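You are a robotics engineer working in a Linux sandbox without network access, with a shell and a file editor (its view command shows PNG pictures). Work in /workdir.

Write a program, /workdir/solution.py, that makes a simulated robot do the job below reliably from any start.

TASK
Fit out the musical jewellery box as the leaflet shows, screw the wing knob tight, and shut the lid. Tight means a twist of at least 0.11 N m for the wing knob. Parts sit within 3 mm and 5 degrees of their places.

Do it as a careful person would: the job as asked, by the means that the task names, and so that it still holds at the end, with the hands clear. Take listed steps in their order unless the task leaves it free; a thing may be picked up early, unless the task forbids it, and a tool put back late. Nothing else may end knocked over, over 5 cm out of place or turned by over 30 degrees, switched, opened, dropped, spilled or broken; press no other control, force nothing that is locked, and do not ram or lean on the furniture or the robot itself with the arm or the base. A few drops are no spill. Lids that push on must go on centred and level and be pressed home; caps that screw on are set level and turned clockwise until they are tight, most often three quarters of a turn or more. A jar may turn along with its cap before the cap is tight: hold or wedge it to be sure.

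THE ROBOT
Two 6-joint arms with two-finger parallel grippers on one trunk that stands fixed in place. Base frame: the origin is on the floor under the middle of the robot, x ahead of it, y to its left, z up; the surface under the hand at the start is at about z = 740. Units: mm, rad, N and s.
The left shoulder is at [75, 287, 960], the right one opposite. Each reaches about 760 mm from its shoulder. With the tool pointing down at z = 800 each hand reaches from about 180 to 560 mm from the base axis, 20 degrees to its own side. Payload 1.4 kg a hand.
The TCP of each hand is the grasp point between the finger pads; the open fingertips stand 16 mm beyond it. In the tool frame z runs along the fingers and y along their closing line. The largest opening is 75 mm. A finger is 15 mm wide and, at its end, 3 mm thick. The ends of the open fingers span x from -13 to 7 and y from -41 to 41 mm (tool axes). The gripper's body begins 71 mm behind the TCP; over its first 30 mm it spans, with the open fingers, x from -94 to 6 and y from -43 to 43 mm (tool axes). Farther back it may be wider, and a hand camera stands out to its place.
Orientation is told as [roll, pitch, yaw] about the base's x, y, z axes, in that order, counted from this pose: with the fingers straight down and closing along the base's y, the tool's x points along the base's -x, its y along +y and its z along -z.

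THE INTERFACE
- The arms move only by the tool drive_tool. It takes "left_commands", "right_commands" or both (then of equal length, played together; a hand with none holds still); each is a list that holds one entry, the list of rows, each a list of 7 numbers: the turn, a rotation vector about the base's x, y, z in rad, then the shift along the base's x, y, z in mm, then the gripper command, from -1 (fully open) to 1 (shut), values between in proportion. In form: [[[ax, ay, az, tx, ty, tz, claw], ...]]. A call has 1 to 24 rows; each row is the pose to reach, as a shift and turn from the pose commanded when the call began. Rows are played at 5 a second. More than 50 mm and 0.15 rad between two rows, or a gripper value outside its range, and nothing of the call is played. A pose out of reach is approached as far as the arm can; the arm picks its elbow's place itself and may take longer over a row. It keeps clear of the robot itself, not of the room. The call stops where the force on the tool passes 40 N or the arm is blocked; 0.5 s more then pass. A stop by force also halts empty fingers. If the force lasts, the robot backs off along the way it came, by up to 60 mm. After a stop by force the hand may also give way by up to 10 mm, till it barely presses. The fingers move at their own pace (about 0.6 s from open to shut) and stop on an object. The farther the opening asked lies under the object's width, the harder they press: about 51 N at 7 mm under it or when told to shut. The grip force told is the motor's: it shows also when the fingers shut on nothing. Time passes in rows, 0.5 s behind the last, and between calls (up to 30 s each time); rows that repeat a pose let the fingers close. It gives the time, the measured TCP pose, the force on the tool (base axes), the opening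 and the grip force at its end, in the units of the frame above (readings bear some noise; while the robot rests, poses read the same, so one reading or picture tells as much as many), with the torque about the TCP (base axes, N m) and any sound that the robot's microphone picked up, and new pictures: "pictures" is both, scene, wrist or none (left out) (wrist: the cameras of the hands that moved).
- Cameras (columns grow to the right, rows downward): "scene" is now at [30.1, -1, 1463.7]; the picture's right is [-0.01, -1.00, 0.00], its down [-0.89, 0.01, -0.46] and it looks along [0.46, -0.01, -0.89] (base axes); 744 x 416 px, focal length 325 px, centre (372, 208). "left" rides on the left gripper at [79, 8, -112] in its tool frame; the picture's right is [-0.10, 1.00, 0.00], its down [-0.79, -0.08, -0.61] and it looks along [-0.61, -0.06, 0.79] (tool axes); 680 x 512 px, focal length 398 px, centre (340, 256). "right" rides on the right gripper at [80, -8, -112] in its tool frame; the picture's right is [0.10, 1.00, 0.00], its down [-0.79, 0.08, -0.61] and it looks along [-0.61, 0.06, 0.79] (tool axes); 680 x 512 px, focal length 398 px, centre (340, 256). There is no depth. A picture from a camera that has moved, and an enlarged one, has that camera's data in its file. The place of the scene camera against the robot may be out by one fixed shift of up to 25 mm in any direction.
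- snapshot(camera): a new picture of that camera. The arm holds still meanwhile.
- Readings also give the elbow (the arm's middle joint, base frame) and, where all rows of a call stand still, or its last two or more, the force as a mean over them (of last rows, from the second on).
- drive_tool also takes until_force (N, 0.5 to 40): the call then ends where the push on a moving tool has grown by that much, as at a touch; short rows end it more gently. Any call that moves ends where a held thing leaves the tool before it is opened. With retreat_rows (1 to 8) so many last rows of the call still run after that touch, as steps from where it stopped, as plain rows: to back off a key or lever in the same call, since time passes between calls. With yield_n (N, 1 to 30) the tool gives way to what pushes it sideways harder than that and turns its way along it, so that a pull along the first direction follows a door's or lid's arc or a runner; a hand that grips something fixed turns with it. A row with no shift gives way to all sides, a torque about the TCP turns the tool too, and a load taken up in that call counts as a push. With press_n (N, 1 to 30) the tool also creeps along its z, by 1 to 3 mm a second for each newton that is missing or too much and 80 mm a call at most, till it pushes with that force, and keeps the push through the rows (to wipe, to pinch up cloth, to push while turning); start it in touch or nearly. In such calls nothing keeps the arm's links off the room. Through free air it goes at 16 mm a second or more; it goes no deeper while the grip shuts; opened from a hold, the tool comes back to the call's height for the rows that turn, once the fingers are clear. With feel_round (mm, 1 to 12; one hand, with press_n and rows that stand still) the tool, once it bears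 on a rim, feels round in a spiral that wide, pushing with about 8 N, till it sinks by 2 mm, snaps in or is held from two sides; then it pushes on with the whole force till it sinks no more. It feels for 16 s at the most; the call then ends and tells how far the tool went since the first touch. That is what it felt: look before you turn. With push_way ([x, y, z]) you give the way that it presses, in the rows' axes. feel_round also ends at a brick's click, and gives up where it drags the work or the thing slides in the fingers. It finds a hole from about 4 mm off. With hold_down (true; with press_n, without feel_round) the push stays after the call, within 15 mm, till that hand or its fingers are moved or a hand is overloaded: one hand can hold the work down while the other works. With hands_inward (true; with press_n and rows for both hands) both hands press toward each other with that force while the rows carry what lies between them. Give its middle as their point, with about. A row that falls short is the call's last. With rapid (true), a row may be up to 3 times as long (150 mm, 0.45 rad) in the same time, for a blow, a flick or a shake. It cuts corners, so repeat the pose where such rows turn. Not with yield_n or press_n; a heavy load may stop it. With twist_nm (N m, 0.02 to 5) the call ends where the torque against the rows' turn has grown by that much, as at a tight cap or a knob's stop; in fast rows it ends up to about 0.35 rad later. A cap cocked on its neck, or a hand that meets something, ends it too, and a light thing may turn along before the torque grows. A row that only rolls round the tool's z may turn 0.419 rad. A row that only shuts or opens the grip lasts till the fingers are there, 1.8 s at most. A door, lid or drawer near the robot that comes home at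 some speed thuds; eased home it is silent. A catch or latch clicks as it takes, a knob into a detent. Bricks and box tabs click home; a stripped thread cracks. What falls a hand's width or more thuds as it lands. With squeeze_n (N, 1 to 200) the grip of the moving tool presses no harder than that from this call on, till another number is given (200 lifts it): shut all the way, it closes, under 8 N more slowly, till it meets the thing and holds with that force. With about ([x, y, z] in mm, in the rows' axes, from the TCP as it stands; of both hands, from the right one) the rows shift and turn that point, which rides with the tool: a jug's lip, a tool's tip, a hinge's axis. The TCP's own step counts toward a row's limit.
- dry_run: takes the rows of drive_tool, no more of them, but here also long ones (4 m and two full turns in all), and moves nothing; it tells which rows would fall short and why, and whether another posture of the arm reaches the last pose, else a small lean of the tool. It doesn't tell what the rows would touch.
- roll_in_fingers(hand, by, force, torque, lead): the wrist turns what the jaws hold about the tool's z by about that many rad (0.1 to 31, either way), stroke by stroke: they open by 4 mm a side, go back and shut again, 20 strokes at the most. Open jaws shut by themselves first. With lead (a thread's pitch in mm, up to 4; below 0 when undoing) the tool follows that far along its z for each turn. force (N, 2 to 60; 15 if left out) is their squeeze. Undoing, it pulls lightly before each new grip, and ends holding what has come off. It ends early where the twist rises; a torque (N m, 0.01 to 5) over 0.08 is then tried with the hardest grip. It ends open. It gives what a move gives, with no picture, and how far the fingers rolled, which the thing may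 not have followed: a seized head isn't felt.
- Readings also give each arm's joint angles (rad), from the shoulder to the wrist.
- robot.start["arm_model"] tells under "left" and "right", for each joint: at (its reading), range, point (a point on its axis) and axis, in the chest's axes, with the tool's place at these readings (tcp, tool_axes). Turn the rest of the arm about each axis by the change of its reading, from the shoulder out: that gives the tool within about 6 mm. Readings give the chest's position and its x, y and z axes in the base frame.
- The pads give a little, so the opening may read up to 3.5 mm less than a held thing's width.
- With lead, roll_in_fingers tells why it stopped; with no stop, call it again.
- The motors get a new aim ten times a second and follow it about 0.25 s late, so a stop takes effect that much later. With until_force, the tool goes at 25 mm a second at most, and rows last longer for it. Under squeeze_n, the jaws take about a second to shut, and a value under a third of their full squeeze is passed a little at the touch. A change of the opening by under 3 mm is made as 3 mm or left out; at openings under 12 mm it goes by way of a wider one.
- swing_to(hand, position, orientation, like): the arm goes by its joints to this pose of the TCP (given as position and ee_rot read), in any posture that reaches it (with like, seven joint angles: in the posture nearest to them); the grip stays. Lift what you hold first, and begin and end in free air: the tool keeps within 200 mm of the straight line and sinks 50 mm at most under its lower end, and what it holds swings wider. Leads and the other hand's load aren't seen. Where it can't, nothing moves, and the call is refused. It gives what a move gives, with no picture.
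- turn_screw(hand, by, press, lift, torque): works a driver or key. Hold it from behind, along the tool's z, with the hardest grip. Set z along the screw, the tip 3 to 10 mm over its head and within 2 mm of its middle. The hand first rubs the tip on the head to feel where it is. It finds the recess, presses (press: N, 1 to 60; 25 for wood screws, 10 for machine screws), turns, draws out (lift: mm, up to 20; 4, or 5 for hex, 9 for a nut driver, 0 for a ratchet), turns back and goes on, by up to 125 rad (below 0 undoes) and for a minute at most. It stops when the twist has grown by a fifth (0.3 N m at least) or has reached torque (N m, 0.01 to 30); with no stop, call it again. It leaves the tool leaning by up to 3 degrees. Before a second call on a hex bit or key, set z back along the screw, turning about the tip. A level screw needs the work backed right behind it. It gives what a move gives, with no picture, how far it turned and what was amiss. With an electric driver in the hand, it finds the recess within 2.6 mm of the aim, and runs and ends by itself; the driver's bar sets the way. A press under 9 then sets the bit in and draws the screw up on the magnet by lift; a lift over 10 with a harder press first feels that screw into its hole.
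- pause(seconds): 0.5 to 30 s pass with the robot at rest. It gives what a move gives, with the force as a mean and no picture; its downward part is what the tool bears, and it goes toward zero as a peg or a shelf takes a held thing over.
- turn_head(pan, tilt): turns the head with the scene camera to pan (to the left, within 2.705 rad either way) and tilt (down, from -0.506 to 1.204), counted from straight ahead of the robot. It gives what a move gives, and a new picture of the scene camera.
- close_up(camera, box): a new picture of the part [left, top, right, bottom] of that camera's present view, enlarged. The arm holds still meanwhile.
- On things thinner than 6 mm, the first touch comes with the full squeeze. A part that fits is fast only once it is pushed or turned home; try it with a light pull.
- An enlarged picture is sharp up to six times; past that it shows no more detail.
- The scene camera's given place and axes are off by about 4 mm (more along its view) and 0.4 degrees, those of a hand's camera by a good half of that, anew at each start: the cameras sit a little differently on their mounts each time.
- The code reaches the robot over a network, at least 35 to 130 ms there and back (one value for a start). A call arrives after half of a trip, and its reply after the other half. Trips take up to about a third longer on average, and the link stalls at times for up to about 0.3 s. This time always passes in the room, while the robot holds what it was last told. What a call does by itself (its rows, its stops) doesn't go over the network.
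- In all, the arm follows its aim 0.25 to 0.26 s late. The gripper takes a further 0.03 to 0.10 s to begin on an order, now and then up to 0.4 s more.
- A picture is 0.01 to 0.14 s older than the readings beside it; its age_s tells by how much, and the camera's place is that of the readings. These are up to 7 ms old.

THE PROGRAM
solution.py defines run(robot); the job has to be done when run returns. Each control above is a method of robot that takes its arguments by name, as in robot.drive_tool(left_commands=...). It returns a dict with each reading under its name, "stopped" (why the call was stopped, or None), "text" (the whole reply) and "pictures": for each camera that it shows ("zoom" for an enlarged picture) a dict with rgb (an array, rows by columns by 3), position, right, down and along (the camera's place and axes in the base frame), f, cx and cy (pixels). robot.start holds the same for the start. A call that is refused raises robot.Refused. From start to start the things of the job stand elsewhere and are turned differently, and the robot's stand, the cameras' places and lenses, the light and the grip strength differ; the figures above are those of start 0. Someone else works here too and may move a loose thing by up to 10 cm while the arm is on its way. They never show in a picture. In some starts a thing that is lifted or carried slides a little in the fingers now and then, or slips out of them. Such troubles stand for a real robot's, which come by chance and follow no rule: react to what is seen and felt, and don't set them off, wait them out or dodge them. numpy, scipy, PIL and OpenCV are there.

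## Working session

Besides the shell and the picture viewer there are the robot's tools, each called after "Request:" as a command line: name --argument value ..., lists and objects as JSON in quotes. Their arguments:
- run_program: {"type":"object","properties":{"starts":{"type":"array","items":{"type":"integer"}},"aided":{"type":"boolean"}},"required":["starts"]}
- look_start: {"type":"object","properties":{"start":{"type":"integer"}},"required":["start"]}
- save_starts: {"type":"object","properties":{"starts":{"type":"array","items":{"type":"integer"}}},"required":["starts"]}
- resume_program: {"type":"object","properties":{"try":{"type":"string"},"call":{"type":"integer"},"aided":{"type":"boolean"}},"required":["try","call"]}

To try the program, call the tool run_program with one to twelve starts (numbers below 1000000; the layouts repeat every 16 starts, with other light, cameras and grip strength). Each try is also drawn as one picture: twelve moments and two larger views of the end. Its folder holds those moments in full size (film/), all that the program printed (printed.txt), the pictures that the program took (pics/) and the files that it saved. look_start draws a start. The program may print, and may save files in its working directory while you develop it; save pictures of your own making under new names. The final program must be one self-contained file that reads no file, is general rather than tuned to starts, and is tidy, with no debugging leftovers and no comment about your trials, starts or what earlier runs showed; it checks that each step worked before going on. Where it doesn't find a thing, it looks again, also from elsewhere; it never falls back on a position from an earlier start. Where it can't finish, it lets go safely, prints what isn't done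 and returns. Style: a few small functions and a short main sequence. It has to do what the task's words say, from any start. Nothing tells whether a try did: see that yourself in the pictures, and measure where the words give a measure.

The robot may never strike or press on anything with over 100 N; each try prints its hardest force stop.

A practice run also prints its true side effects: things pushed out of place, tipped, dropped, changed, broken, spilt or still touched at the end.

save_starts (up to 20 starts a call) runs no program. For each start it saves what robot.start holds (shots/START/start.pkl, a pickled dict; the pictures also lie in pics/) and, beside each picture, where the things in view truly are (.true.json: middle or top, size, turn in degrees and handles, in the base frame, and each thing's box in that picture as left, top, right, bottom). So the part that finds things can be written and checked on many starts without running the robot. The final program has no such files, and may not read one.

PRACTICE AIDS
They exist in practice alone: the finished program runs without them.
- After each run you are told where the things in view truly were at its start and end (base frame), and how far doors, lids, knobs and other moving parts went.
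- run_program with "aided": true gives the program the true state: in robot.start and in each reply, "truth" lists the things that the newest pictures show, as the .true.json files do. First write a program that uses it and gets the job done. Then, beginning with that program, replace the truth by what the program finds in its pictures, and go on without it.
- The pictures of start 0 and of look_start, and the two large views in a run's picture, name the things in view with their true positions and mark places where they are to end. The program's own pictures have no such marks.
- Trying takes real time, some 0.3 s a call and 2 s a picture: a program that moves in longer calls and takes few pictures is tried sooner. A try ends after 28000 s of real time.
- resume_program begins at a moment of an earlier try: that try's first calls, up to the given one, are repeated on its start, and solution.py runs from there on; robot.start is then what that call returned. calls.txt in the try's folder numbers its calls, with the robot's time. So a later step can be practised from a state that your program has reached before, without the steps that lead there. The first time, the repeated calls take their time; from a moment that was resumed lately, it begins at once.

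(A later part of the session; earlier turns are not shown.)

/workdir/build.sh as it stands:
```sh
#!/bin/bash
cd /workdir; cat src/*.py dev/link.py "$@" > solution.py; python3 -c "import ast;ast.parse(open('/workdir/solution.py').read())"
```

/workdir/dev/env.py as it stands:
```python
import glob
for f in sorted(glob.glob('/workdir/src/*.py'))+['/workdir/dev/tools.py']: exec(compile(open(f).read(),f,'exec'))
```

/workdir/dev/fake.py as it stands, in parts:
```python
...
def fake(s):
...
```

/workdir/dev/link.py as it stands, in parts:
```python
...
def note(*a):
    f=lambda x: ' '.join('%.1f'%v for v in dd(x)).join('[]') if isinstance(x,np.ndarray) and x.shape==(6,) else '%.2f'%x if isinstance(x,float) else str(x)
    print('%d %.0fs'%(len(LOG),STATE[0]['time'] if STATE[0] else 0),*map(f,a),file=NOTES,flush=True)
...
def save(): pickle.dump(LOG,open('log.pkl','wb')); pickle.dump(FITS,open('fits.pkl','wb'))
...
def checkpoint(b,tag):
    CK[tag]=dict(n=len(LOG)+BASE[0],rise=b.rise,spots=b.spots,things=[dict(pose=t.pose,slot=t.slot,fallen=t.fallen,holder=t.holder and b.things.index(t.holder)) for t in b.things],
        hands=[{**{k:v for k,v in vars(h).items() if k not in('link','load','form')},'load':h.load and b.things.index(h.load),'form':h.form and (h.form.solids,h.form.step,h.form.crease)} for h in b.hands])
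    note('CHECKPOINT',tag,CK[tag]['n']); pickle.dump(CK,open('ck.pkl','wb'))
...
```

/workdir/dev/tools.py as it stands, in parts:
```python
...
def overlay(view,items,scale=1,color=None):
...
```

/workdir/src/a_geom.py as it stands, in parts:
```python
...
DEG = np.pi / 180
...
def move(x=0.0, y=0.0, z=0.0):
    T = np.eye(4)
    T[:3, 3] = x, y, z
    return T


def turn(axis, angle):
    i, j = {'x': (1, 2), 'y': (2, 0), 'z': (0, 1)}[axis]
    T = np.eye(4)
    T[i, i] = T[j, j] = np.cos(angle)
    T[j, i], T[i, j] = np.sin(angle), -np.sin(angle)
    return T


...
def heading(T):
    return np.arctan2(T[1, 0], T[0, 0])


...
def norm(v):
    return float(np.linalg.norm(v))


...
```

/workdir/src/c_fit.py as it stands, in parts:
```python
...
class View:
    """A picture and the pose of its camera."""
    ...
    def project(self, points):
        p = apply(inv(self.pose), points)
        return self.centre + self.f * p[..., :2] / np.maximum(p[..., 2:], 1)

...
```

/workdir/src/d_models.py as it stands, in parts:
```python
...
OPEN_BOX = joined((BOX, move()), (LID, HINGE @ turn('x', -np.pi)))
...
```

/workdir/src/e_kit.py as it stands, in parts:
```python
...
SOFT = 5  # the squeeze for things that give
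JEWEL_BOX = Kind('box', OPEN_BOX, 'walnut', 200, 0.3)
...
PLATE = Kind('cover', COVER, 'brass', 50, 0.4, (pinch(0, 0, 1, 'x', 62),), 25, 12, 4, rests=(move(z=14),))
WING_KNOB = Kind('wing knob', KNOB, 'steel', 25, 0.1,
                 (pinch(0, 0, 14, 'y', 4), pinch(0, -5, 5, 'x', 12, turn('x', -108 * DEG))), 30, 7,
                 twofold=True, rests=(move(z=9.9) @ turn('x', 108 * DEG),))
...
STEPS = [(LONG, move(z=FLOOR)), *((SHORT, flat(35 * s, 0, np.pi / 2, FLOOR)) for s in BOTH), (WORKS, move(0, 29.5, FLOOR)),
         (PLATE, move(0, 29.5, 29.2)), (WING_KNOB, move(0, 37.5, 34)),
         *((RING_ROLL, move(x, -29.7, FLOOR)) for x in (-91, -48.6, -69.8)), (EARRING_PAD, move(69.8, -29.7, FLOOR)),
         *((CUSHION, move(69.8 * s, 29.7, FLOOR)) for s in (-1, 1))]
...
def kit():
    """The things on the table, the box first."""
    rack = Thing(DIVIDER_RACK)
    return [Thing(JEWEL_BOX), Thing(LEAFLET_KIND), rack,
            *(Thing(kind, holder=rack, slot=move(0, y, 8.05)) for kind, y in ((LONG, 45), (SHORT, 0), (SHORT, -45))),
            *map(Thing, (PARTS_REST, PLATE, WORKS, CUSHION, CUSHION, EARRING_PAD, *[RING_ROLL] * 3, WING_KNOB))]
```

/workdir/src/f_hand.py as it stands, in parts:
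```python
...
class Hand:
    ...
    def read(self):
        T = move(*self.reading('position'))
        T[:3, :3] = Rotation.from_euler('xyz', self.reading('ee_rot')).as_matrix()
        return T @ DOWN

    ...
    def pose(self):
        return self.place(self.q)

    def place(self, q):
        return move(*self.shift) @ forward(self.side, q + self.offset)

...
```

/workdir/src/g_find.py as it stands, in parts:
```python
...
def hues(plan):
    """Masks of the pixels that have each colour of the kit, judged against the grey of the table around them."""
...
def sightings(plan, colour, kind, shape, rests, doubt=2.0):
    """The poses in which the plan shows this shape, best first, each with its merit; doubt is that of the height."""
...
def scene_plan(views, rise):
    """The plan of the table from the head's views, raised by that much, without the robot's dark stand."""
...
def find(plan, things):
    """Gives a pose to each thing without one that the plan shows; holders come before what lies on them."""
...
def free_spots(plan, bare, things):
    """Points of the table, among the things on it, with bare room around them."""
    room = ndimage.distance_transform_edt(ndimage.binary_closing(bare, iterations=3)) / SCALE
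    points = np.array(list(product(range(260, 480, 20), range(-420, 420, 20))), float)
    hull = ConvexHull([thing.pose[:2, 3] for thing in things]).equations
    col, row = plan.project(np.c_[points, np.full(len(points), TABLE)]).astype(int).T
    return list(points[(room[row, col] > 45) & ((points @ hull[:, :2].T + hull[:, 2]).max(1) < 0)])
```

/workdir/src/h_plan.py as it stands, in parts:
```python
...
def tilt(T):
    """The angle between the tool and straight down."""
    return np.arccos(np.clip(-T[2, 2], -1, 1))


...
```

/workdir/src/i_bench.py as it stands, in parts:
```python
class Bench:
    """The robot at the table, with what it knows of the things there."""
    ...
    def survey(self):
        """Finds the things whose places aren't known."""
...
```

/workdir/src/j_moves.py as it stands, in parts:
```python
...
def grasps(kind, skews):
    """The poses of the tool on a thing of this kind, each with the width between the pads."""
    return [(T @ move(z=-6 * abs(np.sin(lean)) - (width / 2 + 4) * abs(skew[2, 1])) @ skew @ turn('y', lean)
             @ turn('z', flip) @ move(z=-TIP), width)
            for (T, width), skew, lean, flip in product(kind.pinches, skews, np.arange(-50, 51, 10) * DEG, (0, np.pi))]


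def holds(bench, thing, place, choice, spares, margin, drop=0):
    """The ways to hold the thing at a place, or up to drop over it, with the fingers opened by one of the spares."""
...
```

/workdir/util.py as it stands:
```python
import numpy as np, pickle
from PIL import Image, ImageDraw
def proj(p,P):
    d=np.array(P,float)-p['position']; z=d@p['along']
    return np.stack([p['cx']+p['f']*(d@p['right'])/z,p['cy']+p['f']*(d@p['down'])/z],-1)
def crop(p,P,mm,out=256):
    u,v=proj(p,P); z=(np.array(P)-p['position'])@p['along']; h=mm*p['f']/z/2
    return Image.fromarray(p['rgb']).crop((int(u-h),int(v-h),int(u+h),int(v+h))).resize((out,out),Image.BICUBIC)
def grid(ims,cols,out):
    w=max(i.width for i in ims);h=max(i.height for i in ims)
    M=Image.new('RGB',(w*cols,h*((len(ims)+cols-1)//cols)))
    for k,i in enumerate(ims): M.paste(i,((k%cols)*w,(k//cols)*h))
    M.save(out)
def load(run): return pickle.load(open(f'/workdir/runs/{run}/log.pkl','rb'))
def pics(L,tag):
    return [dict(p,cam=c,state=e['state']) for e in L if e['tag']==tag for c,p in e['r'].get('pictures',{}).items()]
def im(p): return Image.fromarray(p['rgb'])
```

```bash
cd /workdir; cat > /tmp/q.py <<'E'
exec(open('/workdir/dev/fake.py').read())
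for s in map(int,sys.argv[1:]):
    b=fake(s)
    for k,(kind,seat) in enumerate(STEPS):
        th=min((t for t in b.things if t.kind is kind and t.holder is not b.box),key=lambda t:norm((t.pose-b.box.pose)[:2,3]))
        if kind.squeeze==SOFT:
            ch=grasps(kind,[move()]); f=lambda H:sorted((round(h.cost,1),h.hand.side[0],round(tilt(h.place@h.grasp)/DEG),h.width,int(h.rise)) for h in H)[:3]
            pk=list(holds(b,th,th.pose,ch,(20,13,8),3)); pt=[p for half in (0,1) for p in holds(b,th,b.box.pose@seat@turn('z',np.pi*half),ch,(7,),1,kind.drop)]
            print(s,kind.name,th.pose[:2,3].round(),len(pk),f(pk),len(pt),f(pt),len(b.spots))
        th.slot=seat; th.holder=b.box; th.pose=b.box.pose@seat
E
python3 /tmp/q.py 8 10
```

```text
8 ring roll [ 345. -269.] 22 [(np.float64(0.2), 'r', 0, 20.7, 0), (np.float64(0.2), 'r', 0, 53, 0), (np.float64(0.3), 'r', 10, 20.7, 0)] 12 [(np.float64(1.6), 'l', 0, 53, 10), (np.float64(1.6), 'l', 0, 53, 10), (np.float64(1.7), 'l', 10, 53, 10)] 27
8 ring roll [498.  77.] 0 [] 28 [(np.float64(1.6), 'l', 0, 53, 10), (np.float64(1.6), 'l', 0, 53, 10), (np.float64(1.7), 'l', 10, 53, 10)] 27
8 ring roll [ 431. -335.] 22 [(np.float64(0.2), 'r', 0, 20.7, 0), (np.float64(0.2), 'r', 0, 53, 0), (np.float64(0.3), 'r', 0, 53, 0)] 18 [(np.float64(1.6), 'l', 0, 53, 10), (np.float64(1.6), 'l', 0, 53, 10), (np.float64(1.7), 'l', 10, 53, 10)] 27
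8 earring pad [ 198. -435.] 21 [(np.float64(0.2), 'r', 0, 62, 0), (np.float64(0.3), 'r', 0, 62, 0), (np.float64(0.3), 'r', 10, 62, 0)] 66 [(np.float64(1.6), 'r', 0, 51.8, 10), (np.float64(1.6), 'r', 0, 51.8, 10), (np.float64(1.6), 'r', 0, 62, 10)] 27
8 pillow [ 450. -223.] 10 [(np.float64(0.6), 'r', 20, 49, 0), (np.float64(0.6), 'r', 20, 62, 0), (np.float64(1.0), 'r', 30, 49, 0)] 62 [(np.float64(1.6), 'l', 0, 49, 10), (np.float64(1.6), 'l', 0, 49, 10), (np.float64(1.6), 'l', 0, 62, 10)] 27
8 pillow [ 516. -389.] 14 [(np.float64(0.4), 'r', 0, 62, 0), (np.float64(0.4), 'r', 0, 62, 0), (np.float64(0.4), 'r', 10, 49, 0)] 74 [(np.float64(1.6), 'r', 0, 49, 10), (np.float64(1.6), 'r', 0, 49, 10), (np.float64(1.6), 'r', 0, 49, 10)] 27
10 ring roll [ 320. -242.] 20 [(np.float64(0.2), 'r', 0, 20.7, 0), (np.float64(0.2), 'r', 0, 53, 0), (np.float64(0.3), 'r', 10, 20.7, 0)] 40 [(np.float64(1.6), 'l', 0, 53, 10), (np.float64(1.6), 'l', 0, 53, 10), (np.float64(1.7), 'l', 10, 53, 10)] 36
10 ring roll [ 298. -312.] 22 [(np.float64(0.2), 'r', 0, 20.7, 0), (np.float64(0.2), 'r', 0, 53, 0), (np.float64(0.2), 'r', 0, 53, 0)] 50 [(np.float64(1.6), 'l', 0, 53, 10), (np.float64(1.6), 'l', 0, 53, 10), (np.float64(1.6), 'r', 0, 53, 10)] 36
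10 ring roll [ 609. -361.] 3 [(np.float64(1.1), 'r', 30, 20.7, 0), (np.float64(1.6), 'r', 40, 20.7, 0), (np.float64(2.0), 'r', 20, 20.7, 0)] 40 [(np.float64(1.6), 'l', 0, 53, 10), (np.float64(1.6), 'l', 0, 53, 10), (np.float64(1.7), 'l', 10, 53, 10)] 36
10 earring pad [ 320. -434.] 26 [(np.float64(0.2), 'r', 0, 51.8, 0), (np.float64(0.2), 'r', 0, 62, 0), (np.float64(0.3), 'r', 10, 51.8, 0)] 42 [(np.float64(1.6), 'r', 0, 51.8, 10), (np.float64(1.6), 'r', 0, 51.8, 10), (np.float64(1.6), 'r', 0, 62, 10)] 36
10 pillow [ 455. -255.] 21 [(np.float64(0.2), 'r', 0, 49, 0), (np.float64(0.3), 'r', 0, 49, 0), (np.float64(0.3), 'r', 0, 62, 0)] 72 [(np.float64(1.6), 'l', 0, 49, 10), (np.float64(1.6), 'l', 0, 49, 10), (np.float64(1.6), 'l', 0, 62, 10)] 36
10 pillow [ 474. -364.] 26 [(np.float64(0.3), 'r', 0, 49, 0), (np.float64(0.3), 'r', 0, 49, 0), (np.float64(0.3), 'r', 0, 62, 0)] 52 [(np.float64(1.6), 'r', 0, 49, 10), (np.float64(1.6), 'r', 0, 49, 10), (np.float64(1.6), 'r', 0, 62, 10)] 36
```

```bash
cd /workdir; cat > dev/e14.py <<'E'
def run(robot):
    b=Bench(robot)
    try:
        b.survey(); note('missing',[t.kind.name for t in b.things if t.pose is None]); checkpoint(b,'0')
    except Trouble as t: note('TROUBLE',t); print(t)
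    finally: save()
E
./build.sh dev/e14.py
```

```text
(no output)
```

Request:
run_program --starts '[0,1,2,3,12,13,14,15]'

```text
start 0: the program ran to its end; ended at 14 s after 13 calls; force stops 0; side effects: none; picture: runs/029_start0/film.png
truly, at the start (base frame, mm): jewellery box middle [440.0, -55.0, 757.0], turned -90.0 degrees; long divider middle [332.0, 202.0, 761.0], turned 15.0 degrees; short divider middle [344.0, 158.0, 761.0], turned 15.0 degrees; short divider middle [355.0, 115.0, 761.0], turned 15.0 degrees; music movement middle [434.0, -292.0, 757.0], turned 152.0 degrees; movement cover middle [355.0, 349.0, 756.0], turned -22.0 degrees; ring roll middle [604.0, -331.0, 757.0], turned -26.0 degrees; ring roll middle [295.0, -402.0, 757.0], turned -42.0 degrees; ring roll middle [615.0, -398.0, 757.0], turned -105.0 degrees; watch pillow middle [287.0, -101.0, 757.0], turned -46.0 degrees; watch pillow middle [425.0, -212.0, 757.0], turned 14.0 degrees; earring pad middle [579.0, -244.0, 755.0], turned -44.0 degrees; divider rack middle [344.0, 158.0, 748.0], turned -75.0 degrees; jewellery box glass lid middle [575.0, -55.0, 753.0], turned to 180.0 degrees (shut 0.0, open 180.0); parts rest middle [378.0, 339.0, 747.0], turned -22.0 degrees
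truly, at the end (base frame, mm): jewellery box middle [440.0, -55.0, 757.0], turned -90.0 degrees; long divider middle [332.0, 202.0, 761.0], turned 15.0 degrees; short divider middle [344.0, 158.0, 761.0], turned 15.0 degrees; short divider middle [355.0, 115.0, 761.0], turned 15.0 degrees; music movement middle [434.0, -292.0, 757.0], turned 152.0 degrees; movement cover middle [355.0, 349.0, 756.0], turned -22.0 degrees; ring roll middle [604.0, -331.0, 757.0], turned -26.0 degrees; ring roll middle [295.0, -402.0, 757.0], turned -42.0 degrees; ring roll middle [615.0, -398.0, 757.0], turned -105.0 degrees; watch pillow middle [287.0, -101.0, 757.0], turned -46.0 degrees; watch pillow middle [425.0, -212.0, 757.0], turned 14.0 degrees; earring pad middle [579.0, -244.0, 755.0], turned -44.0 degrees; wing knob middle [509.0, 225.0, 746.0], turned 23.0 degrees; card drawer middle [388.0, 504.0, 755.0], turned -87.0 degrees; card drawer middle [388.0, 615.0, 755.0], turned -94.0 degrees; parts rest middle [378.0, 339.0, 747.0], turned -22.0 degrees
truly, parts that move: jewellery box glass lid turns from 0 (shut) to 180 (open) degrees: 180 at the start, 180 to 180 on the way, 180 at the end

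start 1: the program ran to its end; ended at 14 s after 13 calls; force stops 0; side effects: none; picture: runs/029_start1/film.png
truly, at the start (base frame, mm): jewellery box middle [396.0, -146.0, 757.0], turned -88.0 degrees; long divider middle [308.0, 95.0, 761.0], turned 4.0 degrees; short divider middle [311.0, 50.0, 761.0], turned 4.0 degrees; short divider middle [314.0, 5.0, 761.0], turned 4.0 degrees; music movement middle [377.0, -442.0, 757.0], turned 125.0 degrees; movement cover middle [295.0, 251.0, 756.0], turned 24.0 degrees; ring roll middle [254.0, -191.0, 757.0], turned -143.0 degrees; ring roll middle [243.0, -56.0, 757.0], turned 59.0 degrees; ring roll middle [198.0, -496.0, 757.0], turned -44.0 degrees; watch pillow middle [405.0, -341.0, 757.0], turned 46.0 degrees; watch pillow middle [251.0, -401.0, 757.0], turned 40.0 degrees; earring pad middle [512.0, -415.0, 755.0], turned -5.0 degrees; wing knob middle [515.0, 143.0, 746.0], turned -45.0 degrees; divider rack middle [311.0, 50.0, 748.0], turned -86.0 degrees; parts rest middle [318.0, 261.0, 747.0], turned 24.0 degrees; jewellery box glass lid middle [530.0, -141.0, 753.0], turned to 180.0 degrees (shut 0.0, open 180.0)
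truly, at the end (base frame, mm): jewellery box middle [396.0, -146.0, 757.0], turned -88.0 degrees; long divider middle [308.0, 95.0, 761.0], turned 4.0 degrees; short divider middle [311.0, 50.0, 761.0], turned 4.0 degrees; short divider middle [314.0, 5.0, 761.0], turned 4.0 degrees; music movement middle [377.0, -442.0, 757.0], turned 125.0 degrees; movement cover middle [295.0, 251.0, 756.0], turned 24.0 degrees; ring roll middle [254.0, -191.0, 757.0], turned -143.0 degrees; ring roll middle [243.0, -56.0, 757.0], turned 59.0 degrees; ring roll middle [198.0, -496.0, 757.0], turned -44.0 degrees; watch pillow middle [405.0, -341.0, 757.0], turned 46.0 degrees; watch pillow middle [251.0, -401.0, 757.0], turned 40.0 degrees; earring pad middle [512.0, -415.0, 755.0], turned -5.0 degrees; wing knob middle [515.0, 143.0, 746.0], turned -45.0 degrees; card drawer middle [338.0, 454.0, 755.0], turned -87.0 degrees; card drawer middle [338.0, 565.0, 755.0], turned -94.0 degrees; parts rest middle [318.0, 261.0, 747.0], turned 24.0 degrees
truly, parts that move: jewellery box glass lid turns from 0 (shut) to 180 (open) degrees: 180 at the start, 180 to 180 on the way, 180 at the end

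start 2: the program ran to its end; ended at 13 s after 13 calls; force stops 0; side effects: none; picture: runs/029_start2/film.png
truly, at the start (base frame, mm): jewellery box middle [425.0, -41.0, 757.0], turned -88.0 degrees; long divider middle [414.0, 207.0, 761.0], turned 13.0 degrees; short divider middle [424.0, 164.0, 761.0], turned 13.0 degrees; short divider middle [435.0, 120.0, 761.0], turned 13.0 degrees; music movement middle [305.0, -213.0, 757.0], turned 91.0 degrees; movement cover middle [362.0, 321.0, 756.0], turned 17.0 degrees; ring roll middle [429.0, -362.0, 757.0], turned 102.0 degrees; ring roll middle [295.0, -87.0, 757.0], turned 134.0 degrees; ring roll middle [552.0, -398.0, 757.0], turned -102.0 degrees; watch pillow middle [551.0, -228.0, 757.0], turned -64.0 degrees; watch pillow middle [244.0, -414.0, 757.0], turned -33.0 degrees; earring pad middle [388.0, -273.0, 755.0], turned -169.0 degrees; divider rack middle [424.0, 164.0, 748.0], turned -77.0 degrees; parts rest middle [386.0, 328.0, 747.0], turned 17.0 degrees; jewellery box glass lid middle [560.0, -36.0, 753.0], turned to 180.0 degrees (shut 0.0, open 180.0); leaflet middle [734.0, -55.0, 873.0], turned -90.0 degrees
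truly, at the end (base frame, mm): jewellery box middle [425.0, -41.0, 757.0], turned -88.0 degrees; long divider middle [414.0, 207.0, 761.0], turned 13.0 degrees; short divider middle [424.0, 164.0, 761.0], turned 13.0 degrees; short divider middle [435.0, 120.0, 761.0], turned 13.0 degrees; music movement middle [305.0, -213.0, 757.0], turned 91.0 degrees; movement cover middle [362.0, 321.0, 756.0], turned 17.0 degrees; ring roll middle [429.0, -362.0, 757.0], turned 102.0 degrees; ring roll middle [295.0, -87.0, 757.0], turned 134.0 degrees; ring roll middle [552.0, -398.0, 757.0], turned -102.0 degrees; watch pillow middle [551.0, -228.0, 757.0], turned -64.0 degrees; watch pillow middle [244.0, -414.0, 757.0], turned -33.0 degrees; earring pad middle [388.0, -273.0, 755.0], turned -169.0 degrees; wing knob middle [573.0, 260.0, 746.0], turned -16.0 degrees; card drawer middle [338.0, 504.0, 755.0], turned -87.0 degrees; card drawer middle [338.0, 615.0, 755.0], turned -94.0 degrees; parts rest middle [386.0, 328.0, 747.0], turned 17.0 degrees
truly, parts that move: jewellery box glass lid turns from 0 (shut) to 180 (open) degrees: 180 at the start, 180 to 180 on the way, 180 at the end

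start 3: the program ran to its end; ended at 13 s after 13 calls; force stops 0; side effects: none; picture: runs/029_start3/film.png
truly, at the start (base frame, mm): jewellery box middle [352.0, -190.0, 757.0], turned -87.0 degrees; long divider middle [472.0, 79.0, 761.0], turned 3.0 degrees; short divider middle [475.0, 34.0, 761.0], turned 3.0 degrees; short divider middle [477.0, -11.0, 761.0], turned 3.0 degrees; music movement middle [436.0, -489.0, 757.0], turned 10.0 degrees; movement cover middle [418.0, 152.0, 756.0], turned 1.0 degrees; ring roll middle [622.0, -441.0, 757.0], turned 99.0 degrees; ring roll middle [313.0, -488.0, 757.0], turned -127.0 degrees; ring roll middle [581.0, -538.0, 757.0], turned -83.0 degrees; watch pillow middle [525.0, -370.0, 757.0], turned -136.0 degrees; watch pillow middle [312.0, -383.0, 757.0], turned -133.0 degrees; earring pad middle [379.0, -578.0, 755.0], turned 140.0 degrees; wing knob middle [323.0, 96.0, 746.0], turned -159.0 degrees; divider rack middle [475.0, 34.0, 748.0], turned -87.0 degrees; parts rest middle [443.0, 152.0, 747.0], turned 1.0 degrees; jewellery box glass lid middle [487.0, -183.0, 753.0], turned to 180.0 degrees (shut 0.0, open 180.0)
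truly, at the end (base frame, mm): jewellery box middle [352.0, -190.0, 757.0], turned -87.0 degrees; long divider middle [472.0, 79.0, 761.0], turned 3.0 degrees; short divider middle [475.0, 34.0, 761.0], turned 3.0 degrees; short divider middle [477.0, -11.0, 761.0], turned 3.0 degrees; music movement middle [436.0, -489.0, 757.0], turned 10.0 degrees; movement cover middle [418.0, 152.0, 756.0], turned 1.0 degrees; ring roll middle [622.0, -441.0, 757.0], turned 99.0 degrees; ring roll middle [313.0, -488.0, 757.0], turned -127.0 degrees; ring roll middle [581.0, -538.0, 757.0], turned -83.0 degrees; watch pillow middle [525.0, -370.0, 757.0], turned -136.0 degrees; watch pillow middle [312.0, -383.0, 757.0], turned -133.0 degrees; earring pad middle [379.0, -578.0, 755.0], turned 140.0 degrees; wing knob middle [323.0, 96.0, 746.0], turned -159.0 degrees; card drawer middle [338.0, 466.0, 755.0], turned -94.0 degrees; card drawer middle [338.0, 355.0, 755.0], turned -87.0 degrees; drawer chest case middle [442.0, 635.0, 785.0], turned -90.0 degrees
truly, parts that move: jewellery box glass lid turns from 0 (shut) to 180 (open) degrees: 180 at the start, 180 to 180 on the way, 180 at the end

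start 12: the program ran to its end; ended at 13 s after 13 calls; force stops 0; side effects: none; picture: runs/029_start12/film.png
truly, at the start (base frame, mm): jewellery box middle [467.0, -139.0, 757.0], turned -92.0 degrees; long divider middle [463.0, 117.0, 761.0], turned 14.0 degrees; short divider middle [474.0, 73.0, 761.0], turned 14.0 degrees; short divider middle [485.0, 29.0, 761.0], turned 14.0 degrees; music movement middle [321.0, -269.0, 757.0], turned -96.0 degrees; movement cover middle [389.0, 207.0, 756.0], turned 16.0 degrees; ring roll middle [498.0, -335.0, 757.0], turned -169.0 degrees; ring roll middle [450.0, -343.0, 757.0], turned 164.0 degrees; ring roll middle [486.0, -561.0, 757.0], turned -78.0 degrees; watch pillow middle [593.0, -336.0, 757.0], turned -16.0 degrees; watch pillow middle [308.0, -406.0, 757.0], turned -128.0 degrees; earring pad middle [513.0, -429.0, 755.0], turned -147.0 degrees; wing knob middle [564.0, 293.0, 746.0], turned 170.0 degrees; parts rest middle [413.0, 214.0, 747.0], turned 16.0 degrees; divider rack middle [474.0, 73.0, 748.0], turned -76.0 degrees; card drawer middle [388.0, 404.0, 755.0], turned -87.0 degrees
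truly, at the end (base frame, mm): jewellery box middle [467.0, -139.0, 757.0], turned -92.0 degrees; long divider middle [463.0, 117.0, 761.0], turned 14.0 degrees; short divider middle [474.0, 73.0, 761.0], turned 14.0 degrees; short divider middle [485.0, 29.0, 761.0], turned 14.0 degrees; music movement middle [321.0, -269.0, 757.0], turned -96.0 degrees; movement cover middle [389.0, 207.0, 756.0], turned 16.0 degrees; ring roll middle [498.0, -335.0, 757.0], turned -169.0 degrees; ring roll middle [450.0, -343.0, 757.0], turned 164.0 degrees; ring roll middle [486.0, -561.0, 757.0], turned -78.0 degrees; watch pillow middle [593.0, -336.0, 757.0], turned -16.0 degrees; watch pillow middle [308.0, -406.0, 757.0], turned -128.0 degrees; earring pad middle [513.0, -429.0, 755.0], turned -147.0 degrees; wing knob middle [564.0, 293.0, 746.0], turned 170.0 degrees; card drawer middle [388.0, 515.0, 755.0], turned -94.0 degrees; card drawer middle [388.0, 404.0, 755.0], turned -87.0 degrees; ring pad middle [520.0, 515.0, 751.0], turned -93.0 degrees
truly, parts that move: jewellery box glass lid turns from 0 (shut) to 180 (open) degrees: 180 at the start, 180 to 180 on the way, 180 at the end

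start 13: the program ran to its end; ended at 12 s after 13 calls; force stops 0; side effects: none; picture: runs/029_start13/film.png
truly, at the start (base frame, mm): jewellery box middle [300.0, -145.0, 757.0], turned -90.0 degrees; long divider middle [292.0, 110.0, 761.0], turned 10.0 degrees; short divider middle [300.0, 66.0, 761.0], turned 10.0 degrees; short divider middle [308.0, 22.0, 761.0], turned 10.0 degrees; music movement middle [216.0, -541.0, 757.0], turned 65.0 degrees; movement cover middle [316.0, 247.0, 756.0], turned 5.0 degrees; ring roll middle [452.0, -344.0, 757.0], turned -64.0 degrees; ring roll middle [336.0, -351.0, 757.0], turned -5.0 degrees; ring roll middle [347.0, -455.0, 757.0], turned 105.0 degrees; watch pillow middle [201.0, -346.0, 757.0], turned 70.0 degrees; watch pillow middle [441.0, -466.0, 757.0], turned -73.0 degrees; earring pad middle [566.0, -395.0, 755.0], turned 4.0 degrees; wing knob middle [470.0, 222.0, 746.0], turned -11.0 degrees; divider rack middle [300.0, 66.0, 748.0], turned -80.0 degrees; parts rest middle [341.0, 249.0, 747.0], turned 5.0 degrees; jewellery box glass lid middle [435.0, -144.0, 753.0], turned to 180.0 degrees (shut 0.0, open 180.0)
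truly, at the end (base frame, mm): jewellery box middle [300.0, -145.0, 757.0], turned -90.0 degrees; long divider middle [292.0, 110.0, 761.0], turned 10.0 degrees; short divider middle [300.0, 66.0, 761.0], turned 10.0 degrees; short divider middle [308.0, 22.0, 761.0], turned 10.0 degrees; music movement middle [216.0, -541.0, 757.0], turned 65.0 degrees; movement cover middle [316.0, 247.0, 756.0], turned 5.0 degrees; ring roll middle [452.0, -344.0, 757.0], turned -64.0 degrees; ring roll middle [336.0, -351.0, 757.0], turned -5.0 degrees; ring roll middle [347.0, -455.0, 757.0], turned 105.0 degrees; watch pillow middle [201.0, -346.0, 757.0], turned 70.0 degrees; watch pillow middle [441.0, -466.0, 757.0], turned -73.0 degrees; earring pad middle [566.0, -395.0, 755.0], turned 4.0 degrees; wing knob middle [470.0, 222.0, 746.0], turned -11.0 degrees; card drawer middle [288.0, 515.0, 755.0], turned -94.0 degrees; card drawer middle [288.0, 404.0, 755.0], turned -87.0 degrees; ring pad middle [420.0, 515.0, 751.0], turned -93.0 degrees
truly, parts that move: jewellery box glass lid turns from 0 (shut) to 180 (open) degrees: 180 at the start, 180 to 180 on the way, 180 at the end

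start 14: the program ran to its end; ended at 15 s after 14 calls; force stops 0; side effects: none; picture: runs/029_start14/film.png
truly, at the start (base frame, mm): jewellery box middle [459.0, -91.0, 757.0], turned -80.0 degrees; long divider middle [428.0, 180.0, 761.0], turned 7.0 degrees; short divider middle [434.0, 135.0, 761.0], turned 7.0 degrees; short divider middle [439.0, 91.0, 761.0], turned 7.0 degrees; music movement middle [312.0, -295.0, 757.0], turned 110.0 degrees; movement cover middle [441.0, 261.0, 756.0], turned 8.0 degrees; ring roll middle [316.0, -33.0, 757.0], turned 114.0 degrees; ring roll middle [613.0, -287.0, 757.0], turned -134.0 degrees; ring roll middle [495.0, -375.0, 757.0], turned -121.0 degrees; watch pillow middle [395.0, -451.0, 757.0], turned -98.0 degrees; watch pillow middle [416.0, -359.0, 757.0], turned -14.0 degrees; earring pad middle [680.0, -381.0, 755.0], turned 6.0 degrees; wing knob middle [292.0, 269.0, 746.0], turned -67.0 degrees; divider rack middle [434.0, 135.0, 748.0], turned -83.0 degrees; parts rest middle [466.0, 265.0, 747.0], turned 8.0 degrees; jewellery box glass lid middle [592.0, -68.0, 753.0], turned to 180.0 degrees (shut 0.0, open 180.0)
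truly, at the end (base frame, mm): jewellery box middle [459.0, -91.0, 757.0], turned -80.0 degrees; long divider middle [428.0, 180.0, 761.0], turned 7.0 degrees; short divider middle [434.0, 135.0, 761.0], turned 7.0 degrees; short divider middle [439.0, 91.0, 761.0], turned 7.0 degrees; music movement middle [312.0, -295.0, 757.0], turned 110.0 degrees; movement cover middle [441.0, 261.0, 756.0], turned 8.0 degrees; ring roll middle [316.0, -33.0, 757.0], turned 114.0 degrees; ring roll middle [613.0, -287.0, 757.0], turned -134.0 degrees; ring roll middle [495.0, -375.0, 757.0], turned -121.0 degrees; watch pillow middle [395.0, -451.0, 757.0], turned -98.0 degrees; watch pillow middle [416.0, -359.0, 757.0], turned -14.0 degrees; earring pad middle [680.0, -381.0, 755.0], turned 6.0 degrees; wing knob middle [292.0, 269.0, 746.0], turned -67.0 degrees; card drawer middle [388.0, 454.0, 755.0], turned -87.0 degrees; card drawer middle [388.0, 565.0, 755.0], turned -94.0 degrees; brooch pad middle [520.0, 455.0, 751.0], turned -87.0 degrees
truly, parts that move: jewellery box glass lid turns from 0 (shut) to 180 (open) degrees: 180 at the start, 180 to 180 on the way, 180 at the end

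start 15: the program ran to its end; ended at 8 s after 12 calls; force stops 0; side effects: none; picture: runs/029_start15/film.png
truly, at the start (base frame, mm): jewellery box middle [514.0, -84.0, 757.0], turned -91.0 degrees; long divider middle [472.0, 171.0, 761.0], turned 13.0 degrees; short divider middle [482.0, 127.0, 761.0], turned 13.0 degrees; short divider middle [491.0, 83.0, 761.0], turned 13.0 degrees; music movement middle [542.0, -379.0, 757.0], turned 46.0 degrees; movement cover middle [498.0, 258.0, 756.0], turned -2.0 degrees; ring roll middle [626.0, -324.0, 757.0], turned -92.0 degrees; ring roll middle [409.0, -130.0, 757.0], turned 176.0 degrees; ring roll middle [599.0, -267.0, 757.0], turned 114.0 degrees; watch pillow middle [305.0, -240.0, 757.0], turned -136.0 degrees; watch pillow middle [708.0, -369.0, 757.0], turned 14.0 degrees; earring pad middle [498.0, -466.0, 755.0], turned -176.0 degrees; wing knob middle [459.0, 352.0, 746.0], turned -170.0 degrees; card drawer middle [438.0, 454.0, 755.0], turned -87.0 degrees; card drawer middle [438.0, 565.0, 755.0], turned -94.0 degrees; brooch pad middle [570.0, 455.0, 751.0], turned -87.0 degrees
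truly, at the end (base frame, mm): jewellery box middle [514.0, -84.0, 757.0], turned -91.0 degrees; long divider middle [472.0, 171.0, 761.0], turned 13.0 degrees; short divider middle [482.0, 127.0, 761.0], turned 13.0 degrees; short divider middle [491.0, 83.0, 761.0], turned 13.0 degrees; music movement middle [542.0, -379.0, 757.0], turned 46.0 degrees; movement cover middle [498.0, 258.0, 756.0], turned -2.0 degrees; ring roll middle [626.0, -324.0, 757.0], turned -92.0 degrees; ring roll middle [409.0, -130.0, 757.0], turned 176.0 degrees; ring roll middle [599.0, -267.0, 757.0], turned 114.0 degrees; watch pillow middle [305.0, -240.0, 757.0], turned -136.0 degrees; watch pillow middle [708.0, -369.0, 757.0], turned 14.0 degrees; earring pad middle [498.0, -466.0, 755.0], turned -176.0 degrees; wing knob middle [459.0, 352.0, 746.0], turned -170.0 degrees; card drawer middle [438.0, 565.0, 755.0], turned -94.0 degrees; card drawer middle [438.0, 454.0, 755.0], turned -87.0 degrees
```

```bash
cd /workdir; grep -h missing runs/029_start*/notes.txt; cat dev/tools.py; cat > dev/mk.py <<'E'
exec(open('/workdir/dev/env.py').read())
out={}
for s in (0,1,2,3,12,13,14,15):
    c=pickle.load(open(f'runs/029_start{s}/ck.pkl','rb'))['0']; out[s]=([t['pose'] for t in c['things']],c['spots'])
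for s in range(100,108):
    L=load(f'012_start{s}'); V=[View(p) for p in pics(L,'tile')]
    P=scene_plan(V,0); T=sightings(P,hues(P)['walnut'],JEWEL_BOX,OPEN_BOX,JEWEL_BOX.rests,20)[0][1]; P=scene_plan(V,740-T[2,3])
    K=kit(); bare=find(P,K); out[s%16]=([t.pose for t in K],free_spots(P,bare,[t for t in K if t.pose is not None]))
pickle.dump(out,open('dev/surveyed.pkl','wb'))
for s in range(16): p=out[s][0]; print(s,p[0][:2,3].round(),p[1][:2,3].round(),round(heading(p[1])/DEG),[k for k,x in enumerate(p) if x is None],len(out[s][1]))
E
python3 dev/mk.py
```

```text
13 13s missing []
13 13s missing []
13 12s missing ['cover']
13 12s missing []
14 14s missing []
12 7s missing []
13 13s missing ['wing knob']
13 13s missing []
import sys,glob,pickle,os,time
sys.path.insert(0,'/workdir')
from PIL import Image, ImageDraw
from util import grid,load,pics
def overlay(view,items,scale=1,color=None):
    img=cv2.resize(view.rgb,None,fx=scale,fy=scale,interpolation=cv2.INTER_CUBIC).copy()
    for shape,T in items:
        _,_,uv,nm=outline(view,shape,T)
        if not len(uv): continue
        off,w=match_edges(view,uv,nm,2)
        for p,o,ww in zip(uv,off,w):
            c=color or ((0,255,0) if ww>0.2 and abs(o)<1 else (255,0,255))
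            cv2.circle(img,tuple(np.round(((p+.5)*scale-.5)*16).astype(int).tolist()),12,c,-1,cv2.LINE_AA,4)
    return Image.fromarray(img)
def toolpose(st,h):
    T=move(*st[h+'_position']); T[:3,:3]=Rotation.from_euler('xyz',st[h+'_ee_rot']).as_matrix(); return T@DOWN
def calibrate(build,par,free,groups,rounds=(4,3,3,2,2),step=2.0,crease=35,spread=(50,50,50,.2,.2,.2)):
    """groups: list of [views,T]; refines the named dimensions together with the poses"""
    from scipy.optimize import least_squares
    par=dict(par)
    for reach in rounds:
        S=Shape(build(**par),step,crease); obs=[]
        for g in groups:
            if len(g)==2: g+=[g[1].copy(),spread]
            g[1]=refine(g[0],S,g[1],g[3],(reach,reach),prior=g[2])[0]
            o=[]
            for v in g[0]:
                idx,_,uv,nm=outline(v,S,g[1])
                if not len(uv): continue
                off,w=match_edges(v,uv,nm,reach); o.append((v,idx,uv+nm*off[:,None],nm,np.sqrt(w)))
            obs.append(o)
        def res(x):
            C=np.vstack(build(**{**par,**dict(zip(free,x))})); P=C[S.ends[:,0]]*(1-S.share)+C[S.ends[:,1]]*S.share
            out=[(x[:len(free)]-x0[:len(free)])*0.5]
            for k,(g,o) in enumerate(zip(groups,obs)):
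                d=x[len(free)+6*k:][:6]; T=nudge(g[1],d); out.append(np.repeat(between(g[2],T)/np.array(g[3])/10,100))
                out+=[((v.project(apply(T,P[idx]))-q)*nm).sum(1)*w for v,idx,q,nm,w in o]
            return np.concatenate(out)
        x0=np.r_[[par[f] for f in free],np.zeros(6*len(groups))]
        s=least_squares(res,x0,loss='cauchy',f_scale=0.25*reach,max_nfev=8,x_scale='jac')
        par.update(zip(free,s.x))
        for k,g in enumerate(groups): g[1]=nudge(g[1],s.x[len(free)+6*k:][:6])
    print({k:round(float(v),2) for k,v in par.items()},'rms',np.median(np.abs(s.fun)).round(2))
    return par
np.set_printoptions(suppress=True,linewidth=200,precision=2)
def dd(d): return np.r_[d[:3],d[3:]/DEG].round(2)

def note(*a): pass

def refit(run,k):
    F=pickle.load(open(f'/workdir/runs/{run}/fits.pkl','rb'))[k]; rgb=cv2.imdecode(F['rgb'],1); P=F['pose']
    v=View(dict(rgb=rgb,f=F['f'],cx=F['centre'][0]+.5,cy=F['centre'][1]+.5,position=P[:3,3],right=P[:3,0],down=P[:3,1],along=P[:3,2]))
    v.mask=np.unpackbits(F['mask'])[:v.mask.size].reshape(v.mask.shape)>0; v.blockers=[(Shape(b,50),M,m) for b,M,m in F['blockers']]
    return v,F
0 [445. -40.] [694.  -9.] -93 [] 10
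1 [ 388. -146.] [ 636. -115.] -94 [] 16
2 [432. -31.] [662. -52.] -90 [15] 4
3 [ 342. -197.] [ 601. -177.] -87 [] 10
4 [538.  70.] [780.  81.] -83 [] 40
5 [ 371. -146.] [ 613. -151.] -89 [] 2
6 [502. -25.] [679.  48.] -88 [] 3
7 [425.   2.] [686.  -4.] -88 [15] 1
8 [278. -72.] [ 571. -118.] -89 [15] 18
9 [ 407. -142.] [ 644. -176.] -88 [] 11
10 [317. -35.] [580. -51.] -94 [] 7
11 [507. -39.] [623.  49.] -92 [] 9
12 [ 457. -139.] [ 695. -163.] -90 [7] 1
13 [ 305. -150.] [ 578. -108.] -87 [] 6
14 [ 450. -106.] [ 698. -101.] -89 [] 11
15 [502. -98.] [ 727. -120.] -91 [] 31
```

```bash
cd /workdir; ls runs/029_start12/pics | head -30; cat > dev/sv.py <<'E'
exec(open('/workdir/dev/env.py').read())
import json
def tiles(run,k=0):
    fs=sorted(glob.glob(f'/workdir/runs/{run}/pics/*zoom*.png')); G=[]; last=-9
    for f in fs:
        n=int(os.path.basename(f)[:3])
        if n!=last+1: G.append([])
        last=n; j=json.load(open(f[:-4]+'.json')); j['rgb']=np.array(Image.open(f).convert('RGB')); G[-1].append(View(j))
    return G[k]
def planned(run,k=0):
    V=tiles(run); P=scene_plan(V,0); T=sightings(P,hues(P)['walnut'],JEWEL_BOX,OPEN_BOX,JEWEL_BOX.rests,20)[0][1]; return scene_plan(tiles(run,k),740-T[2,3])
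E
cat runs/029_start12/pics/005_zoom.json
```

```text
000_left.json
000_left.png
000_right.json
000_right.png
000_scene.json
000_scene.png
005_scene.json
005_scene.png
006_zoom.json
006_zoom.png
007_zoom.json
007_zoom.png
008_zoom.json
008_zoom.png
009_zoom.json
009_zoom.png
010_zoom.json
010_zoom.png
011_zoom.json
011_zoom.png
012_zoom.json
012_zoom.png
013_zoom.json
013_zoom.png
014_zoom.json
014_zoom.pngcat: runs/029_start12/pics/005_zoom.json: No such file or directory
```

```bash
cd /workdir; cat runs/029_start12/pics/006_zoom.json; cat > /tmp/t.py <<'E'
exec(open('/workdir/dev/sv.py').read())
ims=[]
for run,xy,kind in (('029_start12',(379,207),PLATE),('029_start2',(580,270),WING_KNOB)):
    P=planned(run); K=kit(); find(P,K); C=hues(P); u,v=P.project(np.array([*xy,740.])).astype(int)
    crop=lambda a:Image.fromarray(a[v-110:v+110,u-110:u+110]).resize((440,440))
    ims+=[crop(P.rgb),crop((C[kind.colour]*255).astype(np.uint8)).convert('RGB')]
    print([(round(m,2),T[:3,3].round()) for m,T in sightings(P,C[kind.colour],kind,kind.shape,kind.rests)][:4])
    ims.append(crop(np.array(overlay(P,[(t.kind.shape,t.pose) for t in K if t.pose is not None]))))
grid(ims,3,'/tmp/a.png')
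E
python3 /tmp/t.py
```

```text
{"position": [37.7, 0.0, 1470.6], "right": [0.0006, -1.0, 0.0], "down": [-0.8424, -0.0005, -0.5389], "along": [0.5389, 0.0003, -0.8424], "f": 1250.4, "cx": 915.6, "cy": 363.7, "age_s": 0.037}[]
[(0.41, array([ 749., -153.,  750.])), (0.35, array([ 758., -132.,  750.])), (0.22, array([ 219., -437.,  750.]))]
```

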